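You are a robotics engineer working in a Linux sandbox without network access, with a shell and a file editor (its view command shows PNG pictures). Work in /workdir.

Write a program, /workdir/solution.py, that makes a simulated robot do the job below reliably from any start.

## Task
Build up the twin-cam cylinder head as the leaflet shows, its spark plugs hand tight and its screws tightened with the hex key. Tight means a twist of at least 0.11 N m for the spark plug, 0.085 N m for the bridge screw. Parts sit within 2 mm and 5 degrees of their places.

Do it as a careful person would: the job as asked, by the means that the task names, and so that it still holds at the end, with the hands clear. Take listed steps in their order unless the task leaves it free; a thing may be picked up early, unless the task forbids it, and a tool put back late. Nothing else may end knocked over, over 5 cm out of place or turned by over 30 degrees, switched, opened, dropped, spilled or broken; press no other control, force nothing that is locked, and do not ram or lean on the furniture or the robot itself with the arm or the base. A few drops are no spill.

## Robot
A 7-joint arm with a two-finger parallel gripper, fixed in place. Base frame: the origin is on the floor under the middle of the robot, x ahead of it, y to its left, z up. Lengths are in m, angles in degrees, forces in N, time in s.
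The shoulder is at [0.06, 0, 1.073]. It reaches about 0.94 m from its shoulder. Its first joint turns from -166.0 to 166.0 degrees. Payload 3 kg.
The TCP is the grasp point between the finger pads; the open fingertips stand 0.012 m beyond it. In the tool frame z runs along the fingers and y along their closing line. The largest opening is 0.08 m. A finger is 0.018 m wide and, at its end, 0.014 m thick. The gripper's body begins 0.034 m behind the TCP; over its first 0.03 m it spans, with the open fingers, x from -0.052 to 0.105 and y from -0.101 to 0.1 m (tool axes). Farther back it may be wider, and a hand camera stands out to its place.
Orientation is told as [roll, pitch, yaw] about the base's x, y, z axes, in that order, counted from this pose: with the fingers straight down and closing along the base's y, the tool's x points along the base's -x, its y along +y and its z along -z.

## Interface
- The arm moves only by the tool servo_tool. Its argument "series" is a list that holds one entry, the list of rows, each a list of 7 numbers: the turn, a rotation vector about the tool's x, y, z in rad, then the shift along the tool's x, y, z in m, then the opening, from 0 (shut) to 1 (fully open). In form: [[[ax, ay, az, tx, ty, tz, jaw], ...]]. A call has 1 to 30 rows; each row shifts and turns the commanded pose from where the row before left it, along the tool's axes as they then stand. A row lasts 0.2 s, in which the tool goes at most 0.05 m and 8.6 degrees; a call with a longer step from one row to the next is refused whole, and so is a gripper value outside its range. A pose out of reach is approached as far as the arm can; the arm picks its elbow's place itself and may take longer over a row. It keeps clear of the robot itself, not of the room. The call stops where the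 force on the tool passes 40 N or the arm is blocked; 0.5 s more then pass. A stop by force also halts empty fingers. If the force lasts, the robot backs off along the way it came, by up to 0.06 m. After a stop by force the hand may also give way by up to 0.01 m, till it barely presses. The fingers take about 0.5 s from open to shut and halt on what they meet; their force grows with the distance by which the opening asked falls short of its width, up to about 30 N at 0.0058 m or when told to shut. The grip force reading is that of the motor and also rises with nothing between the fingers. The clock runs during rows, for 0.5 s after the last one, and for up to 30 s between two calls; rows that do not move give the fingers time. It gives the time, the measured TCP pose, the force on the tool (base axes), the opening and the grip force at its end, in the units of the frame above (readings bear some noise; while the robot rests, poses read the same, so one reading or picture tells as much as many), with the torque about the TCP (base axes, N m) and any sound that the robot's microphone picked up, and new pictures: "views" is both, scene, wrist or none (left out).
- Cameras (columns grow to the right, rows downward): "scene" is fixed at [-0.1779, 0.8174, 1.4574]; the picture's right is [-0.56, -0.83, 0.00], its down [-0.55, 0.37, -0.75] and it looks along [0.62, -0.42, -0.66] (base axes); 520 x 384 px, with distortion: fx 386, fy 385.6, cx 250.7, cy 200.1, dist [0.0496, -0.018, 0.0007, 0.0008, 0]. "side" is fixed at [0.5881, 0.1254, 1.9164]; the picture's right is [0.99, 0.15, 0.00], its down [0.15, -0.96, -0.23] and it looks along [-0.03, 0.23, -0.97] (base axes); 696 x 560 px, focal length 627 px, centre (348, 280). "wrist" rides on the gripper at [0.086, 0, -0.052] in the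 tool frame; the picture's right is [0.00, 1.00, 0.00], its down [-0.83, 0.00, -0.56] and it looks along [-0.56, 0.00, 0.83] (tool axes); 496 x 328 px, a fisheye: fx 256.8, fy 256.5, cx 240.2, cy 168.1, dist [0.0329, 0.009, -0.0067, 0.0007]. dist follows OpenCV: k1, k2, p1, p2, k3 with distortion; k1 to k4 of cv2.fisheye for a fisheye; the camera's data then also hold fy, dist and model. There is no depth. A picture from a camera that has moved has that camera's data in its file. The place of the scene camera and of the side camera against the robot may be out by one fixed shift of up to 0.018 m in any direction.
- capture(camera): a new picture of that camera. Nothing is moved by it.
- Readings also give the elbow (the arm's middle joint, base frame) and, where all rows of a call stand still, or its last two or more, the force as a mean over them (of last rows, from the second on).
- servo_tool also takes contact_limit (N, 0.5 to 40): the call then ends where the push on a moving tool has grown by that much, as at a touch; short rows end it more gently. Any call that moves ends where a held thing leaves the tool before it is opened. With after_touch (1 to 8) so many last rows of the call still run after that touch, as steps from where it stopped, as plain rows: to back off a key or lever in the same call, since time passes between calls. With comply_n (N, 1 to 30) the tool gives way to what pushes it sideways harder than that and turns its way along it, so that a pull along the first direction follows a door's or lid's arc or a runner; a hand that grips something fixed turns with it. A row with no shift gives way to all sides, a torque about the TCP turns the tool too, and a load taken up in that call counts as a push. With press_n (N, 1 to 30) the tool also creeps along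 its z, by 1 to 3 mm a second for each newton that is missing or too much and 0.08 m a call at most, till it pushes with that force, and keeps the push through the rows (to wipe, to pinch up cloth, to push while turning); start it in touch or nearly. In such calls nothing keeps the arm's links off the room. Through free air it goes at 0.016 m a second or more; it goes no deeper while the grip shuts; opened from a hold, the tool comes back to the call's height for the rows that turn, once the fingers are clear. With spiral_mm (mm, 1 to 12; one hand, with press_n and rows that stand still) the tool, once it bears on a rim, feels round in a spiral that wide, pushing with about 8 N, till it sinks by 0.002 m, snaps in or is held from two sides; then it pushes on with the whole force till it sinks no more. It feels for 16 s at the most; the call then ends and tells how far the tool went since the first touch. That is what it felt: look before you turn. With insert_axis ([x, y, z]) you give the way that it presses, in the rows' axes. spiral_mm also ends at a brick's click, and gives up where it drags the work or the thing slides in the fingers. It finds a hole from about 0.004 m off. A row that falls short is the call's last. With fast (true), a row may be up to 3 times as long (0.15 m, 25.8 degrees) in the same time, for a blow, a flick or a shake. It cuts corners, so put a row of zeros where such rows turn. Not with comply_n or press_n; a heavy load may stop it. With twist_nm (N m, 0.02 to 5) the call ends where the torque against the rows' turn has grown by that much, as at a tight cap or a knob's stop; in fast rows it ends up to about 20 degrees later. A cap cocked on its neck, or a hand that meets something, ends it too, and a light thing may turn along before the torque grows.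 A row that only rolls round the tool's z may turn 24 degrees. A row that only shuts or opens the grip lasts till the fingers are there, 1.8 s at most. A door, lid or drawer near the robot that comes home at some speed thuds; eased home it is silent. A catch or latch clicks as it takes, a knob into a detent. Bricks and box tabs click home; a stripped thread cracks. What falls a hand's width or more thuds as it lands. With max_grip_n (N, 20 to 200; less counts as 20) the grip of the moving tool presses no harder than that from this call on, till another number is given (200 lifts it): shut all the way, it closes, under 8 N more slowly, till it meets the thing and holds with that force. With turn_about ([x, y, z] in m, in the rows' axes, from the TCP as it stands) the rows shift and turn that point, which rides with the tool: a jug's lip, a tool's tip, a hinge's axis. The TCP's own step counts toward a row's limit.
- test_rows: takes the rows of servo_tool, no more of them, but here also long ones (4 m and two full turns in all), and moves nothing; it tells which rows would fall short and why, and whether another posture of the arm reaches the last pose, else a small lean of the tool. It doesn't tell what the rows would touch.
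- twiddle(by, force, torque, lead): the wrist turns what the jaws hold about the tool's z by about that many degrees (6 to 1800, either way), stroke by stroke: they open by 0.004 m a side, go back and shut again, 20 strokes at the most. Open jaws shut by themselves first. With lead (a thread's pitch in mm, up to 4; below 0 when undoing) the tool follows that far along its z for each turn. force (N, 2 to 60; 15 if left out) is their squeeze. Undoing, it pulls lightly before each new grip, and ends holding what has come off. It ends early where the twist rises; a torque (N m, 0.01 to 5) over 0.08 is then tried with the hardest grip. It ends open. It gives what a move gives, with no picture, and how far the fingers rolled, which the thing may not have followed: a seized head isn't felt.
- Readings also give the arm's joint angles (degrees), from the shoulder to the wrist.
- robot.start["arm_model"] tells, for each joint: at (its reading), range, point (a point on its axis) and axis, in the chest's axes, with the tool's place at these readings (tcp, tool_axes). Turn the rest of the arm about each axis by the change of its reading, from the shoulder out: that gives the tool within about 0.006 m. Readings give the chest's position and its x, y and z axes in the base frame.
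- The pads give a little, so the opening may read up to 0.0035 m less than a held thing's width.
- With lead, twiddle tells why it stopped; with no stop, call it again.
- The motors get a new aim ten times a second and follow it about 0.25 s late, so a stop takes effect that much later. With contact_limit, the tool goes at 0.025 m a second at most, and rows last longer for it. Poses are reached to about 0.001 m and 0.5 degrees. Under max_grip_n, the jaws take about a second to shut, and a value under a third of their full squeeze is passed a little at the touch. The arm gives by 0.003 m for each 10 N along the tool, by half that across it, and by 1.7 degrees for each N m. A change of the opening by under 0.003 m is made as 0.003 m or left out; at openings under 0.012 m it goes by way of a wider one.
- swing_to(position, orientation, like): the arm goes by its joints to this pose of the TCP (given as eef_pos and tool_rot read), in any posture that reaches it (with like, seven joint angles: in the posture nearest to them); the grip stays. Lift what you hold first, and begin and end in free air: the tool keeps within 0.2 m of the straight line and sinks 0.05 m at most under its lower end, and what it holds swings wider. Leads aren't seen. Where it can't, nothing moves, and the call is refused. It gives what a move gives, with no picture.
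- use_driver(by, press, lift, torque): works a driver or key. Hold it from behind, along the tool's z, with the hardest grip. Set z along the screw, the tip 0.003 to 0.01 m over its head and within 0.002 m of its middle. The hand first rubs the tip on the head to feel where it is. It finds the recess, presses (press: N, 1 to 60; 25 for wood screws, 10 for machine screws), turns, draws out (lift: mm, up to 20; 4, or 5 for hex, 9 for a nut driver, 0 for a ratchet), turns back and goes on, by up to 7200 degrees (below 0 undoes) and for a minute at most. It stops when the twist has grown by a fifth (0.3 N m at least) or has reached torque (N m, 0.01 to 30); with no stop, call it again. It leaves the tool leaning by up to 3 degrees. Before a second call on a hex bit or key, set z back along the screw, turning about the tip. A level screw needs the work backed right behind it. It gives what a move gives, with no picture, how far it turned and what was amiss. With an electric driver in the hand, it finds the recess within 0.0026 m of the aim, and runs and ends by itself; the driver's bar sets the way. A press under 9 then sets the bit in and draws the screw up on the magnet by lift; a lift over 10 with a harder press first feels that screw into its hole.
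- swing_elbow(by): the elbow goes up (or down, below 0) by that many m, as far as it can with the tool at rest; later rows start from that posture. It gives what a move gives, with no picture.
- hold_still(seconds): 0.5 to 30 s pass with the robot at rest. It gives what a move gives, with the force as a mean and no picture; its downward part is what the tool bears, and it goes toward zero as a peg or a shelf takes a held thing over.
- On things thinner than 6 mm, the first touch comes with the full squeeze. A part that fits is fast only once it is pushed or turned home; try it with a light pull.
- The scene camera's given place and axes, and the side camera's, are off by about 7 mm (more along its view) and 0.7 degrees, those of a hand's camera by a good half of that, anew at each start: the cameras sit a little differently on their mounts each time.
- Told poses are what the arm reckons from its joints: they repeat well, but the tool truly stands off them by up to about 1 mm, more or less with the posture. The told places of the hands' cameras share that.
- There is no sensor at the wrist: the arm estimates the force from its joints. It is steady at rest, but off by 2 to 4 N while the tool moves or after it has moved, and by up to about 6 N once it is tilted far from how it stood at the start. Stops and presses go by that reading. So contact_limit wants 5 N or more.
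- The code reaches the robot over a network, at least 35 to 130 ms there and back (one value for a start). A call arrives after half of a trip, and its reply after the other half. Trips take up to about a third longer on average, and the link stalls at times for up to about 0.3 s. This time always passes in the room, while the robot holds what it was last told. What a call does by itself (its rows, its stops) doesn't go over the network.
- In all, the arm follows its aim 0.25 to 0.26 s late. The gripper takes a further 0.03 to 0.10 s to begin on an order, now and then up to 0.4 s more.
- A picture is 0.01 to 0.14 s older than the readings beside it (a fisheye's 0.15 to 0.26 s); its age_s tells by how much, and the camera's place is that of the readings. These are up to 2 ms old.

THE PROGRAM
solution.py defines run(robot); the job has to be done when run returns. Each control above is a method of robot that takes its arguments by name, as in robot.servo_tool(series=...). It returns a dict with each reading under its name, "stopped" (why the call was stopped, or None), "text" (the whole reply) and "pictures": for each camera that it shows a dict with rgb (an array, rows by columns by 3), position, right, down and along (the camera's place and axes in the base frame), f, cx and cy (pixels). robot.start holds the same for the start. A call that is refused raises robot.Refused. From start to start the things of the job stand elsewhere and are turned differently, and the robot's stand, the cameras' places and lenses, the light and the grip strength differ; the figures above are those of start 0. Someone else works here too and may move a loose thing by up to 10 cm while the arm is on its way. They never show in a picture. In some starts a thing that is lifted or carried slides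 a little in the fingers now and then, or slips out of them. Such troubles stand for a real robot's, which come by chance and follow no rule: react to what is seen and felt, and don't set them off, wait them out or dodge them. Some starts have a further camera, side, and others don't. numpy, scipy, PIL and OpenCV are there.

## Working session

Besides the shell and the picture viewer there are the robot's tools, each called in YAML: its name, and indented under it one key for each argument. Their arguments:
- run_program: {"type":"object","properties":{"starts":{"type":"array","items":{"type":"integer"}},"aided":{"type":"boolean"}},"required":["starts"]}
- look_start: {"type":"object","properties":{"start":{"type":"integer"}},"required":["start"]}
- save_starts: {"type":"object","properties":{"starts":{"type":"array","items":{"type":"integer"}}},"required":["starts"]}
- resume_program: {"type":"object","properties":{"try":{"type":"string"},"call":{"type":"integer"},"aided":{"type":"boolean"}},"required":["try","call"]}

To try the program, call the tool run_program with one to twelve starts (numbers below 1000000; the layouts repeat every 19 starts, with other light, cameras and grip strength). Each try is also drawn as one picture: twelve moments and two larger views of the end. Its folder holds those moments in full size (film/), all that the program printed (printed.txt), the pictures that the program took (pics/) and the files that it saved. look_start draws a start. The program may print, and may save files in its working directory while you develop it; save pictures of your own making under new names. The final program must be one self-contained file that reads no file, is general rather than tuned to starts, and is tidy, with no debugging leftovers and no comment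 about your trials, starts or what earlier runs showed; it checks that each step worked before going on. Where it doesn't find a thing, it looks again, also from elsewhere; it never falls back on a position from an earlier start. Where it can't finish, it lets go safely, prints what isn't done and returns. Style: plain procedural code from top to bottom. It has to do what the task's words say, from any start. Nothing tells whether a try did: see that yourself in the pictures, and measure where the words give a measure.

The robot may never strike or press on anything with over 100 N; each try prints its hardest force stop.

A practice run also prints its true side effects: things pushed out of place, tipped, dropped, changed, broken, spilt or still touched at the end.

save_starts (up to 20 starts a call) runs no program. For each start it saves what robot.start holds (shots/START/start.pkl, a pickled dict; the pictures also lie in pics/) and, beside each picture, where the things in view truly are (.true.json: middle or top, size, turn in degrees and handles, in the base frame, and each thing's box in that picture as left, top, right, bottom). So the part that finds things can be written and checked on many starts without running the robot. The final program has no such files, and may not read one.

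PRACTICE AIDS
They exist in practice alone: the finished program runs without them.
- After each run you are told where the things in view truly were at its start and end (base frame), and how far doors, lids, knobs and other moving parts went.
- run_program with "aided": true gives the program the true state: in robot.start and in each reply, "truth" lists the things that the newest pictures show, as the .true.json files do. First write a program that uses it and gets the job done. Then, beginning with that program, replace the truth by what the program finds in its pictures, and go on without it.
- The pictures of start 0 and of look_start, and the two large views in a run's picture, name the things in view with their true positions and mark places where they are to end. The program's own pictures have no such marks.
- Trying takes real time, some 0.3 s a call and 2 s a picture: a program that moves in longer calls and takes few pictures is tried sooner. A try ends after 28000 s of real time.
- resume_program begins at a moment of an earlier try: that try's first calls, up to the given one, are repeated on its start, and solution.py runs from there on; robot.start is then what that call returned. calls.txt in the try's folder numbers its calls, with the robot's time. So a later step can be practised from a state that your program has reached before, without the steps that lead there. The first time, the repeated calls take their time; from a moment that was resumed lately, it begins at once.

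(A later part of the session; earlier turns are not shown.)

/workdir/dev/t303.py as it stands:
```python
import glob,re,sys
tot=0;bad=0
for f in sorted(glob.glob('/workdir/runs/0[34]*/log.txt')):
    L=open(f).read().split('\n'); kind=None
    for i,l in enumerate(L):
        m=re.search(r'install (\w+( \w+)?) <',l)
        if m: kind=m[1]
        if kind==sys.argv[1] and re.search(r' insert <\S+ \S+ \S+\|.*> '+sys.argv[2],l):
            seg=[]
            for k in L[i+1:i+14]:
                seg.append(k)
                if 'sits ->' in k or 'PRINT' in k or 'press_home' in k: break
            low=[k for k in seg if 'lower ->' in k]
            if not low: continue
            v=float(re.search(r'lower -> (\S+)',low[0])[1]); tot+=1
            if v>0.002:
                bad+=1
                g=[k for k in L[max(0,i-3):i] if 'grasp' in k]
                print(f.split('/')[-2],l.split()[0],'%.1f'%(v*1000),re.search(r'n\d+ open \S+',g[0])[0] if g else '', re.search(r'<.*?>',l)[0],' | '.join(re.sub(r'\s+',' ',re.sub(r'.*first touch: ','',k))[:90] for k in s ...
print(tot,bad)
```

View /tmp/a.png

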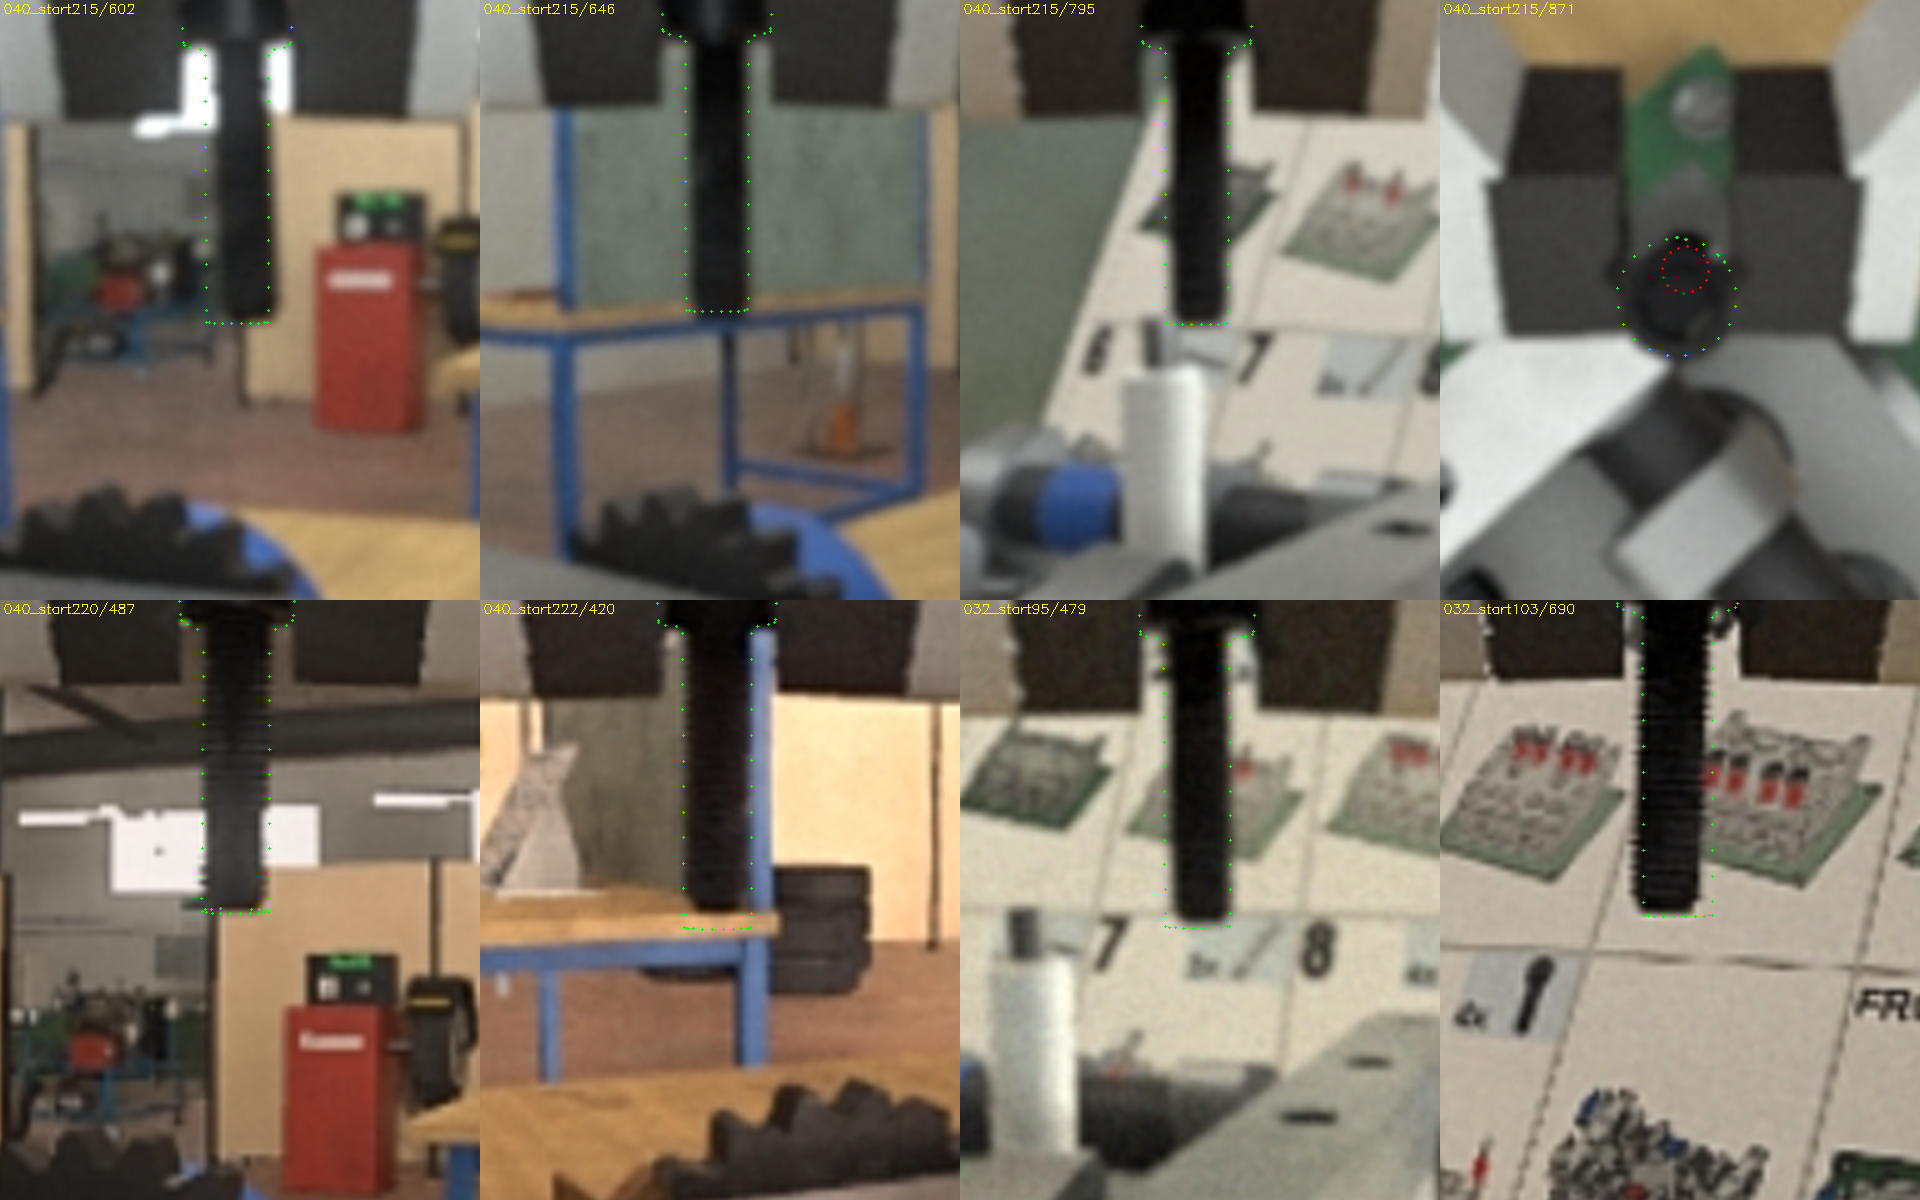

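```bash
cd /workdir; python3 dev/t303.py plug 0.006 | cut -c1-220; python3 dev/t303.py 'large tappet' 0.0106| cut -c1-220; python3 dev/t303.py 'small tappet' 0.0106| cut -c1-220; python3 dev/t303.py bridge 0.0085| cut -c1-220;  python3 dev/t303.py 'inlet cam' '0.011 *$'| cut -c1-220; python3 dev/t303.py 'exhaust cam' '0.011 *$'| cut -c1-220
```

```text
030_start51 62 2.4 n2 open 10.9 <-37.9 -4.9 46.1|-0.45 0.54 -0.71> [0.0, 0.0, 0.0] | stopped in row 8: it sank and bears again, or is held from two sides; th => ts -> True 
030_start51 98 2.1 n2 open 10.9 <48.3 -1.1 46.1|-0.70 0.12 -0.71> [-0.0001, -0.0001, 0.0] | stopped in row 8: it sank and bears again, or is held from two s => its -> True 
030_start52 79 2.3 n2 open 10.9 <-38.8 5.5 46.1|-0.35 -0.61 -0.71> [0.0, -0.0001, 0.0] | stopped in row 8: it sank and bears again, or is held from two sides => ts -> True 
030_start65 78 2.3 n2 open 11.2 <-37.9 4.9 46.1|-0.45 -0.54 -0.71> [-0.0001, 0.0, 0.0] | stopped in row 8: it sank and bears again, or is held from two sides => ts -> True 
030_start65 125 2.3 n2 open 10.9 <47.5 -3.2 46.1|-0.61 0.35 -0.71> [-0.0001, 0.0, 0.0] | stopped in row 8: it sank and bears again, or is held from two sides => its -> True 
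031_start53 79 2.0 n2 open 10.9 <-38.8 -5.5 46.1|-0.35 0.61 -0.71> [0.0, 0.0, 0.0] | stopped in row 8: it sank and bears again, or is held from two sides; th => ts -> True 
031_start54 147 2.0 n4 open 11.0 <48.4 -1.1 45.7|-0.81 0.14 -0.57> [-0.0001, 0.0, 0.0] | stopped in row 8: it sank and bears again, or is held from two sides => its -> True 
032_start104 110 2.0 n2 open 11.0 <47.5 -3.2 46.1|-0.61 0.35 -0.71> [0.0, 0.0, 0.0] | stopped in row 8: it sank and bears again, or is held from two sides; th => its -> True 
032_start97 80 2.0 n2 open 10.9 <-38.8 -5.5 46.1|-0.35 0.61 -0.71> [0.0, 0.0, 0.0] | stopped in row 8: it sank and bears again, or is held from two sides; th => ts -> True 
032_start98 63 2.0 n4 open 10.9 <-39.8 6.1 45.7|-0.28 -0.77 -0.57> [0.0, 0.0001, 0.0] | stopped in row 8: it sank and bears again, or is held from two sides; => ts -> True 
040_start214 77 2.7 n4 open 11.1 <-48.5 -0.0 45.7|0.82 -0.00 -0.57> [0.0, 0.0, 0.0] | stopped in row 8: it sank and bears again, or is held from two sides; th => ts -> True 
040_start216 116 2.4 n2 open 10.9 <-39.8 6.0 46.1|-0.24 -0.66 -0.71> [-0.0001, -0.0001, 0.0] | stopped in row 8: it sank and bears again, or is held from two s => its -> True 
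040_start216 161 2.2 n2 open 10.9 <48.3 -0.0 46.1|-0.71 0.00 -0.71> [-0.0002, 0.0, 0.0] | stopped in row 8: it sank and bears again, or is held from two sides => its -> True 
040_start223 123 2.1 n2 open 11.2 <48.0 -2.2 46.1|-0.66 0.24 -0.71> [0.0, 0.0, 0.0] | stopped in row 8: it sank and bears again, or is held from two sides; th => its -> True 
95 14
030_start48 132 9.7 n5 open 28.8 <-23.5 43.2 15.5|-0.34 -0.06 -0.94> [-0.0011, 0.0009, -0.0097] | stopped in row 8: it sank and bears again, or is held from tw => ress_home large tappet<-25.8 42.1 -10.7|
030_start48 158 8.8 n5 open 29.0 <23.5 43.2 15.5|0.34 -0.06 -0.94> [-0.0007, 0.0003, -0.0088] | stopped in row 8: it sank and bears again, or is held from tw => ress_home large tappet<24.1 41.9 -10.5|0
030_start49 175 8.5 n5 open 29.1 <-23.5 43.2 15.5|-0.34 -0.06 -0.94> [-0.0004, -0.0003, -0.009] | stopped in row 8: it sank and bears again, or is held from tw => ress_home large tappet<-25.0 42.0 -11.3|
030_start49 222 8.2 n3 open 29.1 <60.0 43.1 14.5|-0.17 -0.03 -0.98> [-0.0009, 0.0, -0.0001] => ress_home large tappet<59.7 42.3 -11.1|-
030_start51 147 9.4 n5 open 29.0 <-23.5 43.2 15.5|-0.34 -0.06 -0.94> [-0.0002, 0.0002, -0.0075] | stopped in row 8: it sank and bears again, or is held from tw => ress_home large tappet<-25.7 43.3 -9.3|0
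030_start62 261 8.4 n3 open 28.9 <60.0 43.1 14.5|-0.17 -0.03 -0.98> [-0.0006, -0.0004, -0.0093] | stopped in row 8: it sank and bears again, or is held from t => ress_home large tappet<59.7 42.5 -11.5|-
031_start45 222 8.3 n7 open 28.8 <61.0 43.0 16.0|-0.50 0.00 -0.87> [-0.0005, -0.0005, 0.0002] | stopped in row 8: it sank and bears again, or is held from tw => ress_home large tappet<60.2 42.7 -10.7|0
031_start53 152 8.7 n5 open 28.8 <-23.5 43.2 15.5|-0.34 -0.06 -0.94> [0.0001, -0.0001, 0.0] => ress_home large tappet<-23.8 43.0 -11.3|
031_start61 250 9.1 n3 open 29.1 <-60.0 43.1 14.5|0.17 -0.03 -0.98> [-0.0004, -0.0006, -0.0087] | stopped in row 8: it sank and bears again, or is held from t => ress_home large tappet<-58.6 42.1 -10.3|
031_start66 209 8.5 n3 open 28.9 <60.0 43.1 14.5|-0.17 -0.03 -0.98> [-0.0006, 0.0005, -0.0001] | stopped in row 8: it sank and bears again, or is held from tw => ress_home large tappet<59.3 42.3 -10.6|-
031_start68 193 9.0 n5 open 29.0 <23.5 43.2 15.5|0.34 -0.06 -0.94> [-0.0007, 0.0, 0.0001] => ress_home large tappet<23.4 42.7 -10.4|0
031_start68 215 9.4 n2 open 28.6 <60.0 43.1 14.5|-0.17 -0.03 -0.98> [-0.0006, 0.0, -0.0102] | stopped in row 8: it sank and bears again, or is held from two s => ress_home large tappet<58.6 42.6 -11.8|-
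031_start84 169 9.2 n5 open 28.8 <-23.5 43.2 15.5|-0.34 -0.06 -0.94> [-0.0003, -0.0005, 0.0] => ress_home large tappet<-23.5 42.6 -9.9|-
031_start84 196 9.2 n5 open 28.8 <23.5 43.2 15.5|0.34 -0.06 -0.94> [-0.0001, -0.0001, -0.0092] | stopped in row 8: it sank and bears again, or is held from t => ress_home large tappet<25.4 42.7 -10.8|-
032_start100 175 10.1 n5 open 29.0 <-23.5 43.2 15.5|-0.34 -0.06 -0.94> [-0.0002, -0.0002, -0.0108] | stopped in row 8: it sank and bears again, or is held from t => ress_home large tappet<-22.9 43.7 -11.4|
032_start108 114 8.8 n3 open 28.9 <-60.0 43.1 14.5|0.17 -0.03 -0.98> [-0.0004, -0.0007, 0.0001] | stopped in row 8: it sank and bears again, or is held from tw => ress_home large tappet<-59.3 42.6 -10.6|
032_start108 162 8.0 n5 open 28.6 <23.5 43.2 15.5|0.34 -0.06 -0.94> [-0.0009, 0.0009, 0.0001] => ress_home large tappet<23.1 42.7 -11.0|-
032_start95 148 8.7 n5 open 29.0 <-23.5 43.2 15.5|-0.34 -0.06 -0.94> [0.0, -0.0001, -0.0089] | stopped in row 8: it sank and bears again, or is held from two s => ress_home large tappet<-25.6 43.0 -11.2|
032_start95 175 9.5 n5 open 29.0 <23.5 43.2 15.5|0.34 -0.06 -0.94> [-0.0001, -0.0003, -0.0094] | stopped in row 8: it sank and bears again, or is held from t => ress_home large tappet<23.0 42.9 -11.6|0
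032_start95 200 8.7 n3 open 29.0 <60.0 43.1 14.5|-0.17 -0.03 -0.98> [-0.0007, -0.0002, -0.0101] | stopped in row 8: it sank and bears again, or is held from t => ress_home large tappet<58.5 42.5 -11.7|-
032_start96 146 8.4 n3 open 29.1 <-60.0 43.1 14.5|0.17 -0.03 -0.98> [0.0002, -0.0001, -0.0002] => ress_home large tappet<-60.1 42.7 -11.9|
032_start96 194 9.4 n5 open 29.1 <23.5 43.2 15.5|0.34 -0.06 -0.94> [-0.0005, -0.0009, -0.01] | stopped in row 8: it sank and bears again, or is held from two => ress_home large tappet<25.0 42.1 -11.4|-
040_start212 149 8.9 n3 open 29.0 <-60.0 43.1 14.5|0.17 -0.03 -0.98> [-0.0007, -0.0002, -0.0093] | stopped in row 8: it sank and bears again, or is held from t => ress_home large tappet<-59.0 42.1 -11.0|
040_start213 190 8.5 n3 open 29.0 <-60.0 43.1 14.5|0.17 -0.03 -0.98> [-0.0005, -0.0003, 0.0005] | stopped in row 8: it sank and bears again, or is held from tw => ress_home large tappet<-60.2 42.7 -10.2|
040_start214 166 7.8 n5 open 28.8 <-23.5 43.2 15.5|-0.34 -0.06 -0.94> [-0.0004, -0.0003, -0.0094] | stopped in row 8: it sank and bears again, or is held from t => ress_home large tappet<-25.0 41.9 -12.2|
040_start214 192 8.3 n5 open 29.1 <23.5 43.2 15.5|0.34 -0.06 -0.94> [0.0, -0.0004, 0.0] => ress_home large tappet<24.9 42.3 -11.1|0
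040_start214 217 8.6 n2 open 29.1 <60.0 43.1 14.5|-0.17 -0.03 -0.98> [-0.0005, -0.0004, -0.0095] | stopped in row 8: it sank and bears again, or is held from t => ress_home large tappet<59.1 41.9 -11.8|-
040_start215 201 8.0 n5 open 28.8 <-23.5 43.2 15.5|-0.34 -0.06 -0.94> [0.0, -0.0004, -0.009] | stopped in row 8: it sank and bears again, or is held from two si => ress_home large tappet<-23.6 43.2 -11.6|
040_start215 250 8.3 n2 open 29.1 <60.0 43.1 14.5|-0.17 -0.03 -0.98> [-0.0004, -0.0005, -0.0086] | stopped in row 8: it sank and bears again, or is held from t => ress_home large tappet<59.7 42.1 -11.1|-
040_start216 230 8.9 n5 open 28.9 <23.5 43.2 15.5|0.34 -0.06 -0.94> [-0.0002, -0.0006, 0.0] => ress_home large tappet<24.8 42.7 -10.2|0
040_start216 254 3.8 n7 open 28.6 <61.0 43.0 16.0|-0.50 0.00 -0.87>  => ress_home large tappet<59.9 42.6 -11.0|-
040_start219 179 5.7 n0 open 29.0 <24.5 43.0 13.1|0.00 0.00 -1.00> [0.0, -0.0001, -0.0025] | stopped in row 8: it sank and bears again, or is held from two s => ress_home large tappet<25.8 42.8 -7.5|-0
040_start221 192 8.9 n5 open 29.0 <23.5 43.2 15.5|0.34 -0.06 -0.94> [0.0, -0.0004, -0.0001] | stopped in row 8: it sank and bears again, or is held from two s => ress_home large tappet<25.1 42.7 -11.3|0
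040_start222 114 9.0 n3 open 28.7 <-60.0 43.1 14.5|0.17 -0.03 -0.98> [0.0004, -0.0002, 0.0] => ress_home large tappet<-59.0 43.0 -11.4|
188 34
030_start48 229 9.1 n5 open 25.1 <-23.5 -43.2 15.5|-0.34 0.06 -0.94> [-0.0006, 0.0005, -0.0092] | stopped in row 8: it sank and bears again, or is held from tw => ress_home small tappet<-26.3 -43.7 -10.8
030_start48 256 12.3 n0 open 25.3 <24.5 -43.0 13.1|0.00 0.00 -1.00> [-0.001, 0.0001, -0.012] | stopped in row 8: it sank and bears again, or is held from two  => ress_home small tappet<24.2 -44.6 -11.0|
030_start48 278 9.0 n4 open 25.1 <60.5 -43.2 15.5|-0.34 0.06 -0.94> [-0.001, 0.0008, -0.0083] | stopped in row 8: it sank and bears again, or is held from two => ress_home small tappet<58.6 -43.6 -10.0|
030_start49 294 8.7 n0 open 25.0 <24.5 -43.0 13.1|0.00 0.00 -1.00> [0.0001, 0.0004, -0.0001] | stopped in row 8: it sank and bears again, or is held from two => ress_home small tappet<24.0 -43.5 -11.7|
030_start49 318 8.4 n4 open 25.0 <60.5 -43.2 15.5|-0.34 0.06 -0.94> [-0.001, 0.0003, 0.0] => ress_home small tappet<58.1 -44.0 -11.1|
030_start51 215 8.8 n5 open 24.8 <-60.5 -43.2 15.5|0.34 0.06 -0.94> [-0.0002, 0.0001, -0.0084] | stopped in row 8: it sank and bears again, or is held from tw => ress_home small tappet<-61.6 -42.7 -10.5
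030_start51 239 7.5 n5 open 24.8 <-23.5 -43.2 15.5|-0.34 0.06 -0.94> [0.0, 0.0, -0.0075] | stopped in row 8: it sank and bears again, or is held from two sides => ress_home small tappet<-25.2 -42.8 -10.6
030_start51 264 8.8 n0 open 24.8 <24.5 -43.0 13.1|0.00 0.00 -1.00> [-0.0003, 0.0001, -0.0086] | stopped in row 8: it sank and bears again, or is held from tw => ress_home small tappet<23.1 -42.1 -11.1|
030_start51 288 9.4 n5 open 24.5 <60.5 -43.2 15.5|-0.34 0.06 -0.94> [-0.0006, 0.0003, -0.0098] | stopped in row 8: it sank and bears again, or is held from tw => ress_home small tappet<57.7 -43.0 -11.6|
031_start66 236 8.7 n5 open 25.2 <-60.5 -43.2 15.5|0.34 0.06 -0.94> [-0.0004, -0.0002, -0.0096] | stopped in row 8: it sank and bears again, or is held from t => ress_home small tappet<-60.8 -43.6 -11.7
031_start68 273 8.7 n5 open 24.6 <-23.5 -43.2 15.5|-0.34 0.06 -0.94> [-0.0001, -0.0001, -0.0091] | stopped in row 8: it sank and bears again, or is held from t => ress_home small tappet<-25.2 -43.2 -11.2
031_start68 299 8.3 n0 open 25.0 <24.5 -43.0 13.1|0.00 0.00 -1.00> [-0.0005, -0.0006, 0.0] | stopped in row 8: it sank and bears again, or is held from two s => ress_home small tappet<24.2 -43.8 -11.6|
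031_start76 244 8.3 n5 open 25.0 <-23.5 -43.2 15.5|-0.34 0.06 -0.94> [-0.0002, -0.0004, -0.0087] | stopped in row 8: it sank and bears again, or is held from t => ress_home small tappet<-24.8 -43.6 -11.3
031_start76 268 8.1 n0 open 24.6 <24.5 -43.0 13.1|0.00 0.00 -1.00> [-0.0001, 0.0, 0.0001] | stopped in row 8: it sank and bears again, or is held from two si => ress_home small tappet<23.7 -42.8 -11.9|
031_start84 242 8.5 n5 open 24.3 <-60.5 -43.2 15.5|0.34 0.06 -0.94> [-0.0001, -0.0008, 0.0001] | stopped in row 8: it sank and bears again, or is held from tw => ress_home small tappet<-58.4 -43.1 -11.3
031_start84 291 8.8 n3 open 24.6 <24.5 -43.5 14.5|0.00 0.17 -0.98> [0.0001, -0.0003, -0.0099] | stopped in row 8: it sank and bears again, or is held from tw => ress_home small tappet<25.3 -43.6 -11.7|
032_start101 300 8.5 n4 open 25.0 <60.5 -43.2 15.5|-0.34 0.06 -0.94> [-0.0001, -0.0002, -0.0092] | stopped in row 6: force passed its limit at 40 N (the readin => ress_home small tappet<58.8 -43.3 -11.7|
032_start104 243 2.6 n5 open 25.1 <-60.5 -43.2 15.5|0.34 0.06 -0.94> [-0.0002, 0.0002, -0.0012] | stopped in row 8: it sank and bears again, or is held from tw => ress_home small tappet<-60.4 -43.1 -11.2
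032_start104 307 2.4 n4 open 24.8 <60.5 -43.2 15.5|-0.34 0.06 -0.94> [0.0001, 0.0001, -0.0016] | stopped in row 8: it sank and bears again, or is held from two => ress_home small tappet<59.4 -42.5 -9.9|0
032_start95 291 8.4 n5 open 25.0 <60.5 -43.2 15.5|-0.34 0.06 -0.94> [-0.0003, 0.0004, -0.0087] | stopped in row 8: it sank and bears again, or is held from tw => ress_home small tappet<58.0 -42.8 -10.6|
032_start96 241 8.8 n5 open 24.8 <-60.5 -43.2 15.5|0.34 0.06 -0.94> [-0.0004, -0.0003, -0.0089] | stopped in row 8: it sank and bears again, or is held from t => ress_home small tappet<-59.8 -43.6 -10.6
032_start96 265 9.0 n5 open 25.0 <-23.5 -43.2 15.5|-0.34 0.06 -0.94> [-0.0003, -0.0006, -0.0092] | stopped in row 8: it sank and bears again, or is held from t => ress_home small tappet<-23.6 -44.0 -10.6
032_start96 288 9.0 n0 open 24.9 <24.5 -43.0 13.1|0.00 0.00 -1.00> [-0.0006, -0.0005, -0.0102] | stopped in row 8: it sank and bears again, or is held from t => ress_home small tappet<24.9 -43.6 -11.8|
040_start212 243 4.5 n5 open 24.4 <-60.5 -43.2 15.5|0.34 0.06 -0.94> [-0.0005, -0.0006, 0.0] | stopped in row 8: it sank and bears again, or is held from two s => ress_home small tappet<-59.2 -43.9 -10.5
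040_start212 267 8.9 n5 open 24.8 <-23.5 -43.2 15.5|-0.34 0.06 -0.94> [-0.0004, -0.0001, 0.0] => ress_home small tappet<-24.3 -43.8 -11.5
040_start213 334 8.4 n5 open 24.7 <23.5 -43.2 15.5|0.34 0.06 -0.94> [-0.0003, -0.0002, -0.0095] | stopped in row 8: it sank and bears again, or is held from t => press_home small tappet<23.5 -43.4 -11.7
040_start214 267 8.7 n5 open 24.9 <-23.5 -43.2 15.5|-0.34 0.06 -0.94> [-0.0003, -0.0004, -0.0087] | stopped in row 8: it sank and bears again, or is held from t => ress_home small tappet<-25.1 -43.7 -10.8
040_start214 290 8.9 n3 open 25.2 <24.5 -43.5 14.5|0.00 0.17 -0.98> [-0.0002, -0.0004, -0.0082] | stopped in row 6: force passed its limit at 40 N (the readin => ress_home small tappet<24.2 -44.0 -10.1|
040_start214 315 8.9 n5 open 24.9 <60.5 -43.2 15.5|-0.34 0.06 -0.94> [-0.0006, -0.0004, -0.0094] | stopped in row 8: it sank and bears again, or is held from t => ress_home small tappet<58.4 -44.0 -11.0|
040_start216 279 8.7 n5 open 25.0 <-60.5 -43.2 15.5|0.34 0.06 -0.94> [0.0, -0.0002, -0.0099] | stopped in row 8: it sank and bears again, or is held from two s => ress_home small tappet<-60.4 -43.6 -12.0
040_start216 302 8.9 n5 open 24.7 <-23.5 -43.2 15.5|-0.34 0.06 -0.94> [-0.0005, 0.0001, 0.0] => press_home small tappet<-24.2 -44.1 -10.
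040_start220 246 2.1 n5 open 25.0 <-60.5 -43.2 15.5|0.34 0.06 -0.94> [-0.0005, -0.0004, 0.0] => ress_home small tappet<-60.0 -43.8 -10.3
040_start220 272 9.1 n5 open 25.0 <-23.5 -43.2 15.5|-0.34 0.06 -0.94> [-0.0005, -0.0001, -0.0086] | stopped in row 8: it sank and bears again, or is held from t => ress_home small tappet<-23.8 -43.9 -10.4
040_start220 299 8.8 n0 open 25.0 <24.5 -43.0 13.1|0.00 0.00 -1.00> [-0.0001, -0.0003, -0.0091] | stopped in row 8: it sank and bears again, or is held from t => ress_home small tappet<24.7 -44.0 -11.2|
040_start220 323 8.9 n5 open 25.0 <60.5 -43.2 15.5|-0.34 0.06 -0.94> [-0.0006, -0.0001, -0.0083] | stopped in row 8: it sank and bears again, or is held from t => ress_home small tappet<59.8 -44.0 -10.1|
040_start221 261 8.7 n5 open 24.8 <-23.5 -43.2 15.5|-0.34 0.06 -0.94> [-0.0002, -0.0003, 0.0] | stopped in row 8: it sank and bears again, or is held from two s => ress_home small tappet<-24.1 -43.8 -10.4
040_start222 209 8.6 n5 open 24.8 <-60.5 -43.2 15.5|0.34 0.06 -0.94> [0.0, -0.0005, -0.0089] | stopped in row 8: it sank and bears again, or is held from two s => ress_home small tappet<-59.3 -44.0 -11.2
040_start222 285 4.4 n5 open 24.8 <60.5 -43.2 15.5|-0.34 0.06 -0.94> [-0.0003, -0.0006, -0.0004] | stopped in row 8: it sank and bears again, or is held from t => ress_home small tappet<60.1 -43.9 -10.0|
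187 38
030_start62 502 3.1 n2 open 17.6 <-88.0 0.8 39.9|0.00 -0.26 -0.97> [0.0001, -0.0001, -0.0001] | stopped in row 8: it sank and bears again, or is held from tw => press_home bridge<-88.1 -0.1 25.5|-0.00 
032_start95 361 3.4 n0 open 17.7 <-88.0 0.0 38.0|0.00 0.00 -1.00> [-0.0001, 0.0001, -0.0002] | stopped in row 8: it sank and bears again, or is held from tw => press_home bridge<-88.7 0.3 25.8|0.00 -0
032_start98 413 4.2 n0 open 17.6 <-88.0 0.0 38.0|0.00 0.00 -1.00> [-0.0005, 0.0, 0.0003] | stopped in row 8: it sank and bears again, or is held from two si => press_home bridge<-88.3 0.0 27.0|0.00 -0
040_start212 418 3.5 n0 open 17.5 <-88.0 0.0 38.0|0.00 0.00 -1.00> [-0.0006, -0.0003, -0.0002] | stopped in row 8: it sank and bears again, or is held from t => press_home bridge<-87.9 -1.1 22.8|0.00 -
92 4
031_start54 377 6.8 n241 open 17.1 <-42.0 43.6 25.4|-0.00 -0.21 -0.98>  => gauge_roll -> -1.76 TRUE-me [-0.4 0.8 -0
032_start100 361 6.9 n241 open 17.0 <-42.0 43.6 25.4|0.00 -0.21 -0.98>  => gauge_roll -> 2.166 TRUE-me [-1.4 0.4 -0
032_start97 350 6.9 n241 open 17.1 <-42.0 43.6 25.4|0.00 -0.21 -0.98>  => gauge_roll -> 1.487 TRUE-me [-1.2 0.2 -0
040_start217 670 16.5  <-290.8 41.8 -45.0|-0.06 0.58 -0.81>  => PRINT Trying again: the inlet cam does n
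61 4
040_start215 474 2.1 n499 open 17.5 <-4.0 -43.3 25.5|-0.00 0.10 -0.99>  => gauge_roll -> 0.237 
46 1
```

```bash
cd /workdir; W=140 dev/lg 040_start217 490 760 'refit\|forget\|best_pick\|look_round\|recover\|search -> \|plan_drag\|find_again' | head -90
```

```text
 491 1433 insert <-228.6 26.4 -44.6|-0.01 -0.11 -0.99> 0.011
 498 1444 lower -> 0.001662 <-227.5 26.8 -42.6|-0.01 -0.11 -0.99> off [ 0.6 -0.1 1.7]
 506 1466 approach inlet cam<-269.8 29.6 -46.4|-0.07 -0.91 0.41> <-271.0 14.3 -31.6|0.06 0.72 -0.69> 0.0684 
 511 1484 lower -> -0.0005295 <-271.1 13.5 -32.2|0.06 0.72 -0.69> off [-0.1 -0.3 -0.5]
 512 1486 grasp -> None grip(use 1 w 61) n1762 open 61.0
 513 1487 stow <-271.5 16.6 -28.8|0.05 0.61 -0.79>
 513 1487 insert <-271.5 16.6 -28.8|0.05 0.61 -0.79> 0.011 rack<-267.3 69.4 -81.7|0 0 1>
 514 1490 * servo_tool <-273.3 3.3 39.0|0.06 0.60 -0.80> stopped in row 14: the held thing left the tool; the commanded pose is now the meas
 514 1490 PRINT Trying again: the inlet cam has slipped out of the fingers
 521 1511 FOUND inlet cam<-239.6 36.7 -43.3|0.97 -0.22 0.10> 
 521 1511 approach inlet cam<-239.6 36.7 -43.3|0.97 -0.22 0.10> <-231.7 75.9 -30.3|-0.05 0.30 -0.95> 0.0246 
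 527 1540 lower -> 0.01124 <-230.2 74.3 -18.9|-0.05 0.30 -0.95> off [ 0.3 -2.1 11.2]
 534 1558 PRINT Trying again: the fingers met something on the way to the inlet cam
 534 1558 approach inlet cam<-239.9 36.5 -43.1|0.97 -0.23 0.10> <-226.3 29.2 -28.5|-0.64 0.34 -0.69> 0.0684 
 540 1576 lower -> 0.000281 <-227.9 27.8 -28.4|-0.63 0.37 -0.69> off [0.2 0.6 0.3]
 541 1578 grasp -> None grip(use 1 w 61) n1767 open 60.7
 542 1579 * servo_tool <-227.6 28.3 -3.9|-0.63 0.37 -0.69> stopped in row 2: the held thing left the tool; the commanded pose is now the mea
 542 1579 PRINT Trying again: the arm did not get there: stopped in row 2: the held thing left the tool; the commanded pose is now the measu
 549 1595 FOUND inlet cam<-234.0 59.7 -44.9|-0.97 0.17 0.16> 
 549 1595 FOUND exhaust cam<-260.4 128.1 -46.1|-0.01 0.05 1> 
 549 1595 FOUND rack<-256.9 88.2 -82.0|0 0 1> 
 549 1595 approach inlet cam<-234.0 59.7 -44.9|-0.97 0.17 0.16> <-225.3 99.0 -32.8|-0.01 0.27 -0.96> 0.0246 
 554 1626 lower -> -0.001091 <-224.6 98.3 -33.8|0 0.27 -0.96> off [-0.3 -0.8 -1.1]
 555 1627 grasp -> None grip(use 0 w 18) n93 open 17.7
 556 1628 stow <-295.4 44.6 -45.1|-0.01 0.10 -0.99>
 556 1628 insert <-295.4 44.6 -45.1|-0.01 0.10 -0.99> 0.011 rack<-256.9 88.2 -82.0|0 0 1>
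 564 1652 insert <-294.3 44.8 -44.9|-0.01 0.10 -0.99> 0.011
 571 1663 lower -> 0.0003943 <-293.2 45.0 -45.4|-0.01 0.10 -0.99> off [ 0.1 -0.1 0.4]
 579 1685 approach inlet cam<-252.0 48.5 -46.0|-0.09 0.99 0.12> <-293.8 44.7 -45.0|-0.01 0.12 -0.99> 0.0246 
 584 1701 lower -> -0.0003351 <-294.5 44.0 -45.2|-0.01 0.12 -0.99> off [-0.7 0.1 -0.3]
 585 1702 grasp -> None grip(use 0 w 18) n31 open 17.7
 586 1703 stow <-210.6 52.2 -44.8|0 0 -1>
 586 1703 insert <-210.6 52.2 -44.8|0 0 -1> 0.011 rack<-255.9 88.4 -81.9|0 0 1>
 594 1729 insert <-210.6 51.4 -44.7|0 0 -1> 0.011
 602 1745 lower -> 0.0008736 <-209.6 51.6 -44.2|0.01 0 -1> off [ 0.4 -0.2 0.9]
 610 1762 approach inlet cam<-251.6 47.8 -46.3|0.09 -1 -0.02> <-250.1 31.3 -32.9|-0.07 0.77 -0.63> 0.0684 
 615 1780 lower -> 0.0004383 <-251.2 30.3 -32.3|-0.06 0.77 -0.63> off [-0.8 0.5 0.4]
 616 1782 grasp -> None grip(use 1 w 61) n1766 open 60.7
 617 1783 * servo_tool <-251.4 30.1 -7.3|-0.06 0.77 -0.63> stopped in row 2: the held thing left the tool; the commanded pose is now the mea
 617 1783 PRINT Trying again: the arm did not get there: stopped in row 2: the held thing left the tool; the commanded pose is now the measu
 625 1807 FOUND inlet cam<-246.8 47.7 -46.0|0.10 -0.99 0.06> 
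 625 1807 approach inlet cam<-246.8 47.7 -46.0|0.10 -0.99 0.06> <-204.9 51.5 -45.1|-0.05 0.54 -0.84> 0.0246 
 630 1836 lower -> 0.0002845 <-204.9 51.7 -44.8|-0.05 0.53 -0.84> off [-0. 0.3 0.3]
 631 1838 grasp -> None grip(use 0 w 18) n19 open 17.7
 632 1839 stow <-294.3 43.3 -45.0|-0.05 0.58 -0.81>
 632 1839 insert <-294.3 43.3 -45.0|-0.05 0.58 -0.81> 0.011 rack<-256.0 87.4 -81.8|0 0 1>
 640 1864 insert <-290.9 42.6 -45.0|-0.06 0.58 -0.81> 0.011
 647 1876 lower -> 0.0009136 <-290.2 42.4 -44.0|-0.06 0.59 -0.81> off [ 0.3 -0.5 0.9]
 655 1898 approach inlet cam<-248.0 47.9 -46.2|-0.03 0.28 0.96> <-289.7 43.5 -45.1|0 0.02 -1> 0.0246 
 660 1914 lower -> 4.874e-05 <-289.7 42.8 -44.9|0 0.03 -1> off [-0.2 -0.6 0. ]
 661 1915 grasp -> None grip(use 0 w 18) n7 open 17.3
 662 1916 stow <-290.9 42.6 -45.0|-0.06 0.58 -0.81>
 662 1916 insert <-290.9 42.6 -45.0|-0.06 0.58 -0.81> 0.011 rack<-253.3 87.2 -81.8|0 0 1>
 670 1938 insert <-290.8 41.8 -45.0|-0.06 0.58 -0.81> 0.011
 678 1950 lower -> 0.0165 <-290.2 41.4 -28.5|-0.06 0.58 -0.81> off [-0. -0.5 16.5]
 679 1952 * servo_tool <-290.4 41.4 -28.7|-0.06 0.59 -0.81> 
 681 1955 PRINT Trying again: the inlet cam does not go into its place
 681 1955 put_aside
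 681 1955 stow <-207.3 51.2 -44.7|0 0 -1>
 681 1955 insert <-207.3 51.2 -44.7|0 0 -1> 0.011 rack<-253.2 86.5 -81.8|0 0 1>
 689 1982 insert <-207.4 51.7 -44.7|0 0 -1> 0.011
 690 1987 * servo_tool <-196.8 45.7 29.7|-0.01 -0.02 -1> stopped in row 19: the held thing left the tool; the commanded pose is now the meas
 690 1987 PRINT Trying again: the inlet cam has slipped out of the fingers
 690 1987 PRINT Stopped: a step failed again and again
 690 1987 return_key
 690 1987 wind_up
 691 1990 PRINT Trying again: the inlet cam has slipped out of the fingers
 707 2032 wind_up
 708 2039 PRINT Not done: inlet cam, 1 not fitted and 0 not known to be tight
 708 2039 PRINT Not done: exhaust cam, 1 not fitted and 0 not known to be tight
 708 2039 PRINT Not done: bridge, 2 not fitted and 0 not known to be tight
 708 2039 PRINT Not done: screw, 4 not fitted and 0 not known to be tight
 708 2039 PRINT end t=2039 cpu=280
```

```bash
cd /workdir; W=140 dev/lg 040_start217 380 492 'refit\|forget\|look_round\|recover\|search -> \|plan_drag\|find_again' | grep -A200 "install inlet" | head -60; grep -h "grasp.*use [12] w 61" -A6 runs/0[234]*/log.txt | grep -v refit | grep "grasp\|PRINT\|lower" | cut -c1-120 | sed 's/  */ /g' | head -70
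```

```text
 417 1242 install inlet cam <-0.0 43.0 22.5|0 0 1> 0 0.011
 417 1242 best_pick -> {cost=inf} 
 417 1242 best_pick -> {cost=39.54 thing=inlet cam<-19.0 -206.3 -63.1|0.20 -0.44 -0.87> number=44 tool=<21.1 -194.5 -59.3|-0.03 0.33 -0.94> 
 417 1242 approach inlet cam<-19.0 -206.3 -63.1|0.20 -0.44 -0.87> <21.1 -194.5 -59.3|-0.03 0.33 -0.94> 0.0246 
 422 1256 lower -> -0.0006422 <21.3 -195.0 -59.9|-0.03 0.33 -0.94> off [ 0.1 -0.2 -0.6]
 423 1257 grasp -> None grip(use 0 w 18) n44 open 17.3
 424 1258 stow <-228.9 26.3 -44.7|-0.01 -0.11 -0.99>
 424 1258 insert <-228.9 26.3 -44.7|-0.01 -0.11 -0.99> 0.011 rack<-267.7 69.2 -81.8|0 0 1>
 432 1283 insert <-228.6 26.2 -44.6|-0.01 -0.11 -0.99> 0.011
 438 1294 lower -> 0.000379 <-228.4 26.4 -44.9|-0.01 -0.10 -1> off [0.3 0.1 0.4]
 446 1317 best_pick -> {cost=inf} 
 446 1317 best_pick -> {cost=32.3 thing=inlet cam<-270.1 29.5 -46.3|-0.06 -0.77 -0.63> number=32 tool=<-228.3 25.6 -45.4|0.04 0.55 -0.83> wa
 446 1317 approach inlet cam<-270.1 29.5 -46.3|-0.06 -0.77 -0.63> <-228.3 25.6 -45.4|0.04 0.55 -0.83> 0.0246 
 451 1334 lower -> 0.000261 <-227.5 25.3 -44.7|0.05 0.54 -0.84> off [ 0.5 -0.5 0.3]
 452 1335 grasp -> None grip(use 0 w 18) n32 open 17.7
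 453 1337 stow <-228.6 26.2 -44.6|-0.01 -0.11 -0.99>
 453 1337 insert <-228.6 26.2 -44.6|-0.01 -0.11 -0.99> 0.011 rack<-267.3 69.2 -81.7|0 0 1>
 461 1359 insert <-228.7 26.3 -44.6|-0.01 -0.11 -0.99> 0.011
 468 1370 lower -> 0.0006755 <-227.7 26.5 -43.8|0 -0.11 -0.99> off [ 0.5 -0. 0.7]
 476 1392 best_pick -> {cost=inf} 
 476 1392 best_pick -> {cost=23.56 thing=inlet cam<-270.4 29.6 -46.1|-0.08 -1 0.03> number=20 tool=<-228.6 25.9 -45.2|0.04 0.47 -0.88> way=}
 476 1392 approach inlet cam<-270.4 29.6 -46.1|-0.08 -1 0.03> <-228.6 25.9 -45.2|0.04 0.47 -0.88> 0.0246 
 481 1409 lower -> 0.0005841 <-228.3 25.9 -44.4|0.04 0.47 -0.88> off [ 0.6 -0.2 0.6]
 482 1410 grasp -> None grip(use 0 w 18) n20 open 17.7
 483 1411 stow <-228.7 26.3 -44.6|-0.01 -0.11 -0.99>
 483 1411 insert <-228.7 26.3 -44.6|-0.01 -0.11 -0.99> 0.011 rack<-267.5 69.3 -81.7|0 0 1>
 491 1433 insert <-228.6 26.4 -44.6|-0.01 -0.11 -0.99> 0.011
 328 968 grasp -> None grip(use 1 w 61) n1463 open 60.6
 331 975 lower -> 0.0002454 <-326.6 -133.2 -42.3|0.06 0.17 -0.98> off [0.5 0.1 0.2] F [ 0.8 -0.6 -4.2]
 348 1022 grasp -> None grip(use 1 w 61) n1459 open 60.9
 351 1030 lower -> 0.0001693 <-326.9 -140.0 -44.9|0.05 0.51 -0.86> off [0.6 0.6 0.2] F [ 1.2 0.1 -5. ]
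 368 1077 grasp -> None grip(use 1 w 61) n1459 open 60.9
 371 1086 lower -> 6.929e-05 <-325.9 -140.0 -45.0|0.06 0.50 -0.86> off [ 0.6 -0.4 0.1] F [ 1.6 -0.2 -3. ]
 388 1133 grasp -> None grip(use 1 w 61) n1459 open 60.9
 391 1142 lower -> 0.0003693 <-326.4 -140.0 -44.7|0.06 0.50 -0.86> off [0.6 0.1 0.4] F [ 1.3 0.4 -4. ]
 406 1184 grasp -> None grip(use 1 w 61) n1459 open 60.9
 409 1193 lower -> 0.0004693 <-326.9 -140.3 -44.6|0.06 0.50 -0.86> off [0.3 0.6 0.5] F [ 1.4 0.7 -6.1]
 424 1237 grasp -> None grip(use 1 w 61) n1459 open 60.9
 427 1245 lower -> 0.0007693 <-326.9 -139.9 -44.3|0.06 0.50 -0.86> off [0.7 0.6 0.8] F [ 2. 0.1 -2.9]
 442 1288 grasp -> None grip(use 1 w 61) n1459 open 60.9
 445 1297 lower -> 0.0007693 <-326.6 -139.4 -44.3|0.06 0.51 -0.86> off [1.2 0.3 0.8] F [ 1.4 0.3 -4.6]
 460 1340 grasp -> None grip(use 1 w 61) n1459 open 60.9
 463 1349 lower -> 0.0008693 <-326.5 -140.2 -44.2|0.06 0.50 -0.86> off [0.4 0.2 0.9] F [ 1.2 -0.4 -3.1]
 478 1391 grasp -> None grip(use 1 w 61) n1459 open 60.9
 481 1400 lower -> 0.0006693 <-326.2 -140.2 -44.4|0.06 0.50 -0.86> off [ 0.4 -0.1 0.7] F [ 0.7 0.1 -5.6]
 496 1442 grasp -> None grip(use 1 w 61) n1459 open 60.9
 499 1451 lower -> 0.0008693 <-327.0 -140.4 -44.2|0.06 0.50 -0.86> off [0.2 0.7 0.9] F [ 1.1 -1.1 -3.3]
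 514 1494 grasp -> None grip(use 1 w 61) n1459 open 60.9
 517 1503 lower -> 0.0006693 <-327.1 -140.2 -44.4|0.06 0.51 -0.86> off [0.4 0.8 0.7] F [ 1.1 -0.4 -3.9]
 357 1045 grasp -> None grip(use 1 w 61) n1458 open 60.8
 360 1053 lower -> 0.001294 <-273.5 -116.3 -45.9|-0.06 -0.65 -0.76> off [ 0.3 -0.2 1.3] F [ 0.6 1. -5.6]
 384 1119 grasp -> None grip(use 1 w 61) n1462 open 60.9
 388 1131 lower -> 0.003011 <-313.5 -162.9 -40.5|-0.06 -0.34 -0.94> off [-0.1 -0.2 3. ] F [-0.1 0. -2.7]
 418 1196 grasp -> None grip(use 1 w 61) n1468 open 60.8
 421 1204 lower -> 0.001594 <-317.3 -141.7 -41.0|0.07 -0.17 -0.98> off [-0.4 0.8 1.6] F [-1. -1.8 -2.8]
1088 2968 grasp -> None grip(use 1 w 61) n1474 open 60.8
1090 2973 PRINT Trying again: the inlet cam has slipped out of the fingers
 386 1097 grasp -> None grip(use 1 w 61) n1750 open 60.9
 394 1111 lower -> 0.0007836 <-299.3 46.6 -25.9|0.01 -0.38 -0.92> off [-0.5 0.5 0.8] F [-0.5 -1. -2.7]
 441 1375 grasp -> None grip(use 1 w 61) n1750 open 61.0
 449 1390 lower -> 0.0009628 <-298.1 46.4 -24.5|0.01 -0.38 -0.93> off [ 0.1 -0.1 1. ] F [-1. 1.9 -3.8]
 363 1098 grasp -> None grip(use 1 w 61) n1765 open 60.7
 371 1114 lower -> 0.0009142 <-272.3 13.3 -31.1|0.06 0.74 -0.67> off [-0.1 -0.2 0.9] F [ 2.4 1.8 -5. ]
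 524 1566 grasp -> None grip(use 1 w 61) n1750 open 60.8
 532 1580 lower -> 0.000618 <-298.9 46.5 -25.1|0.01 -0.38 -0.93> off [-0.6 -0.2 0.6] F [ 2. -0.5 -1.7]
 377 1156 grasp -> None grip(use 1 w 61) n1750 open 60.8
 382 1166 lower -> 0.0004491 <-299.2 47.3 -25.9|0.01 -0.38 -0.93> off [-0.1 0.2 0.4] F [-0.8 1.2 -3.7]
 512 1486 grasp -> None grip(use 1 w 61) n1762 open 61.0
 514 1490 PRINT Trying again: the inlet cam has slipped out of the fingers
 541 1578 grasp -> None grip(use 1 w 61) n1767 open 60.7
 542 1579 PRINT Trying again: the arm did not get there: stopped in row 2: the held thing left the tool; the command
 616 1782 grasp -> None grip(use 1 w 61) n1766 open 60.7
 617 1783 PRINT Trying again: the arm did not get there: stopped in row 2: the held thing left the tool; the command
```

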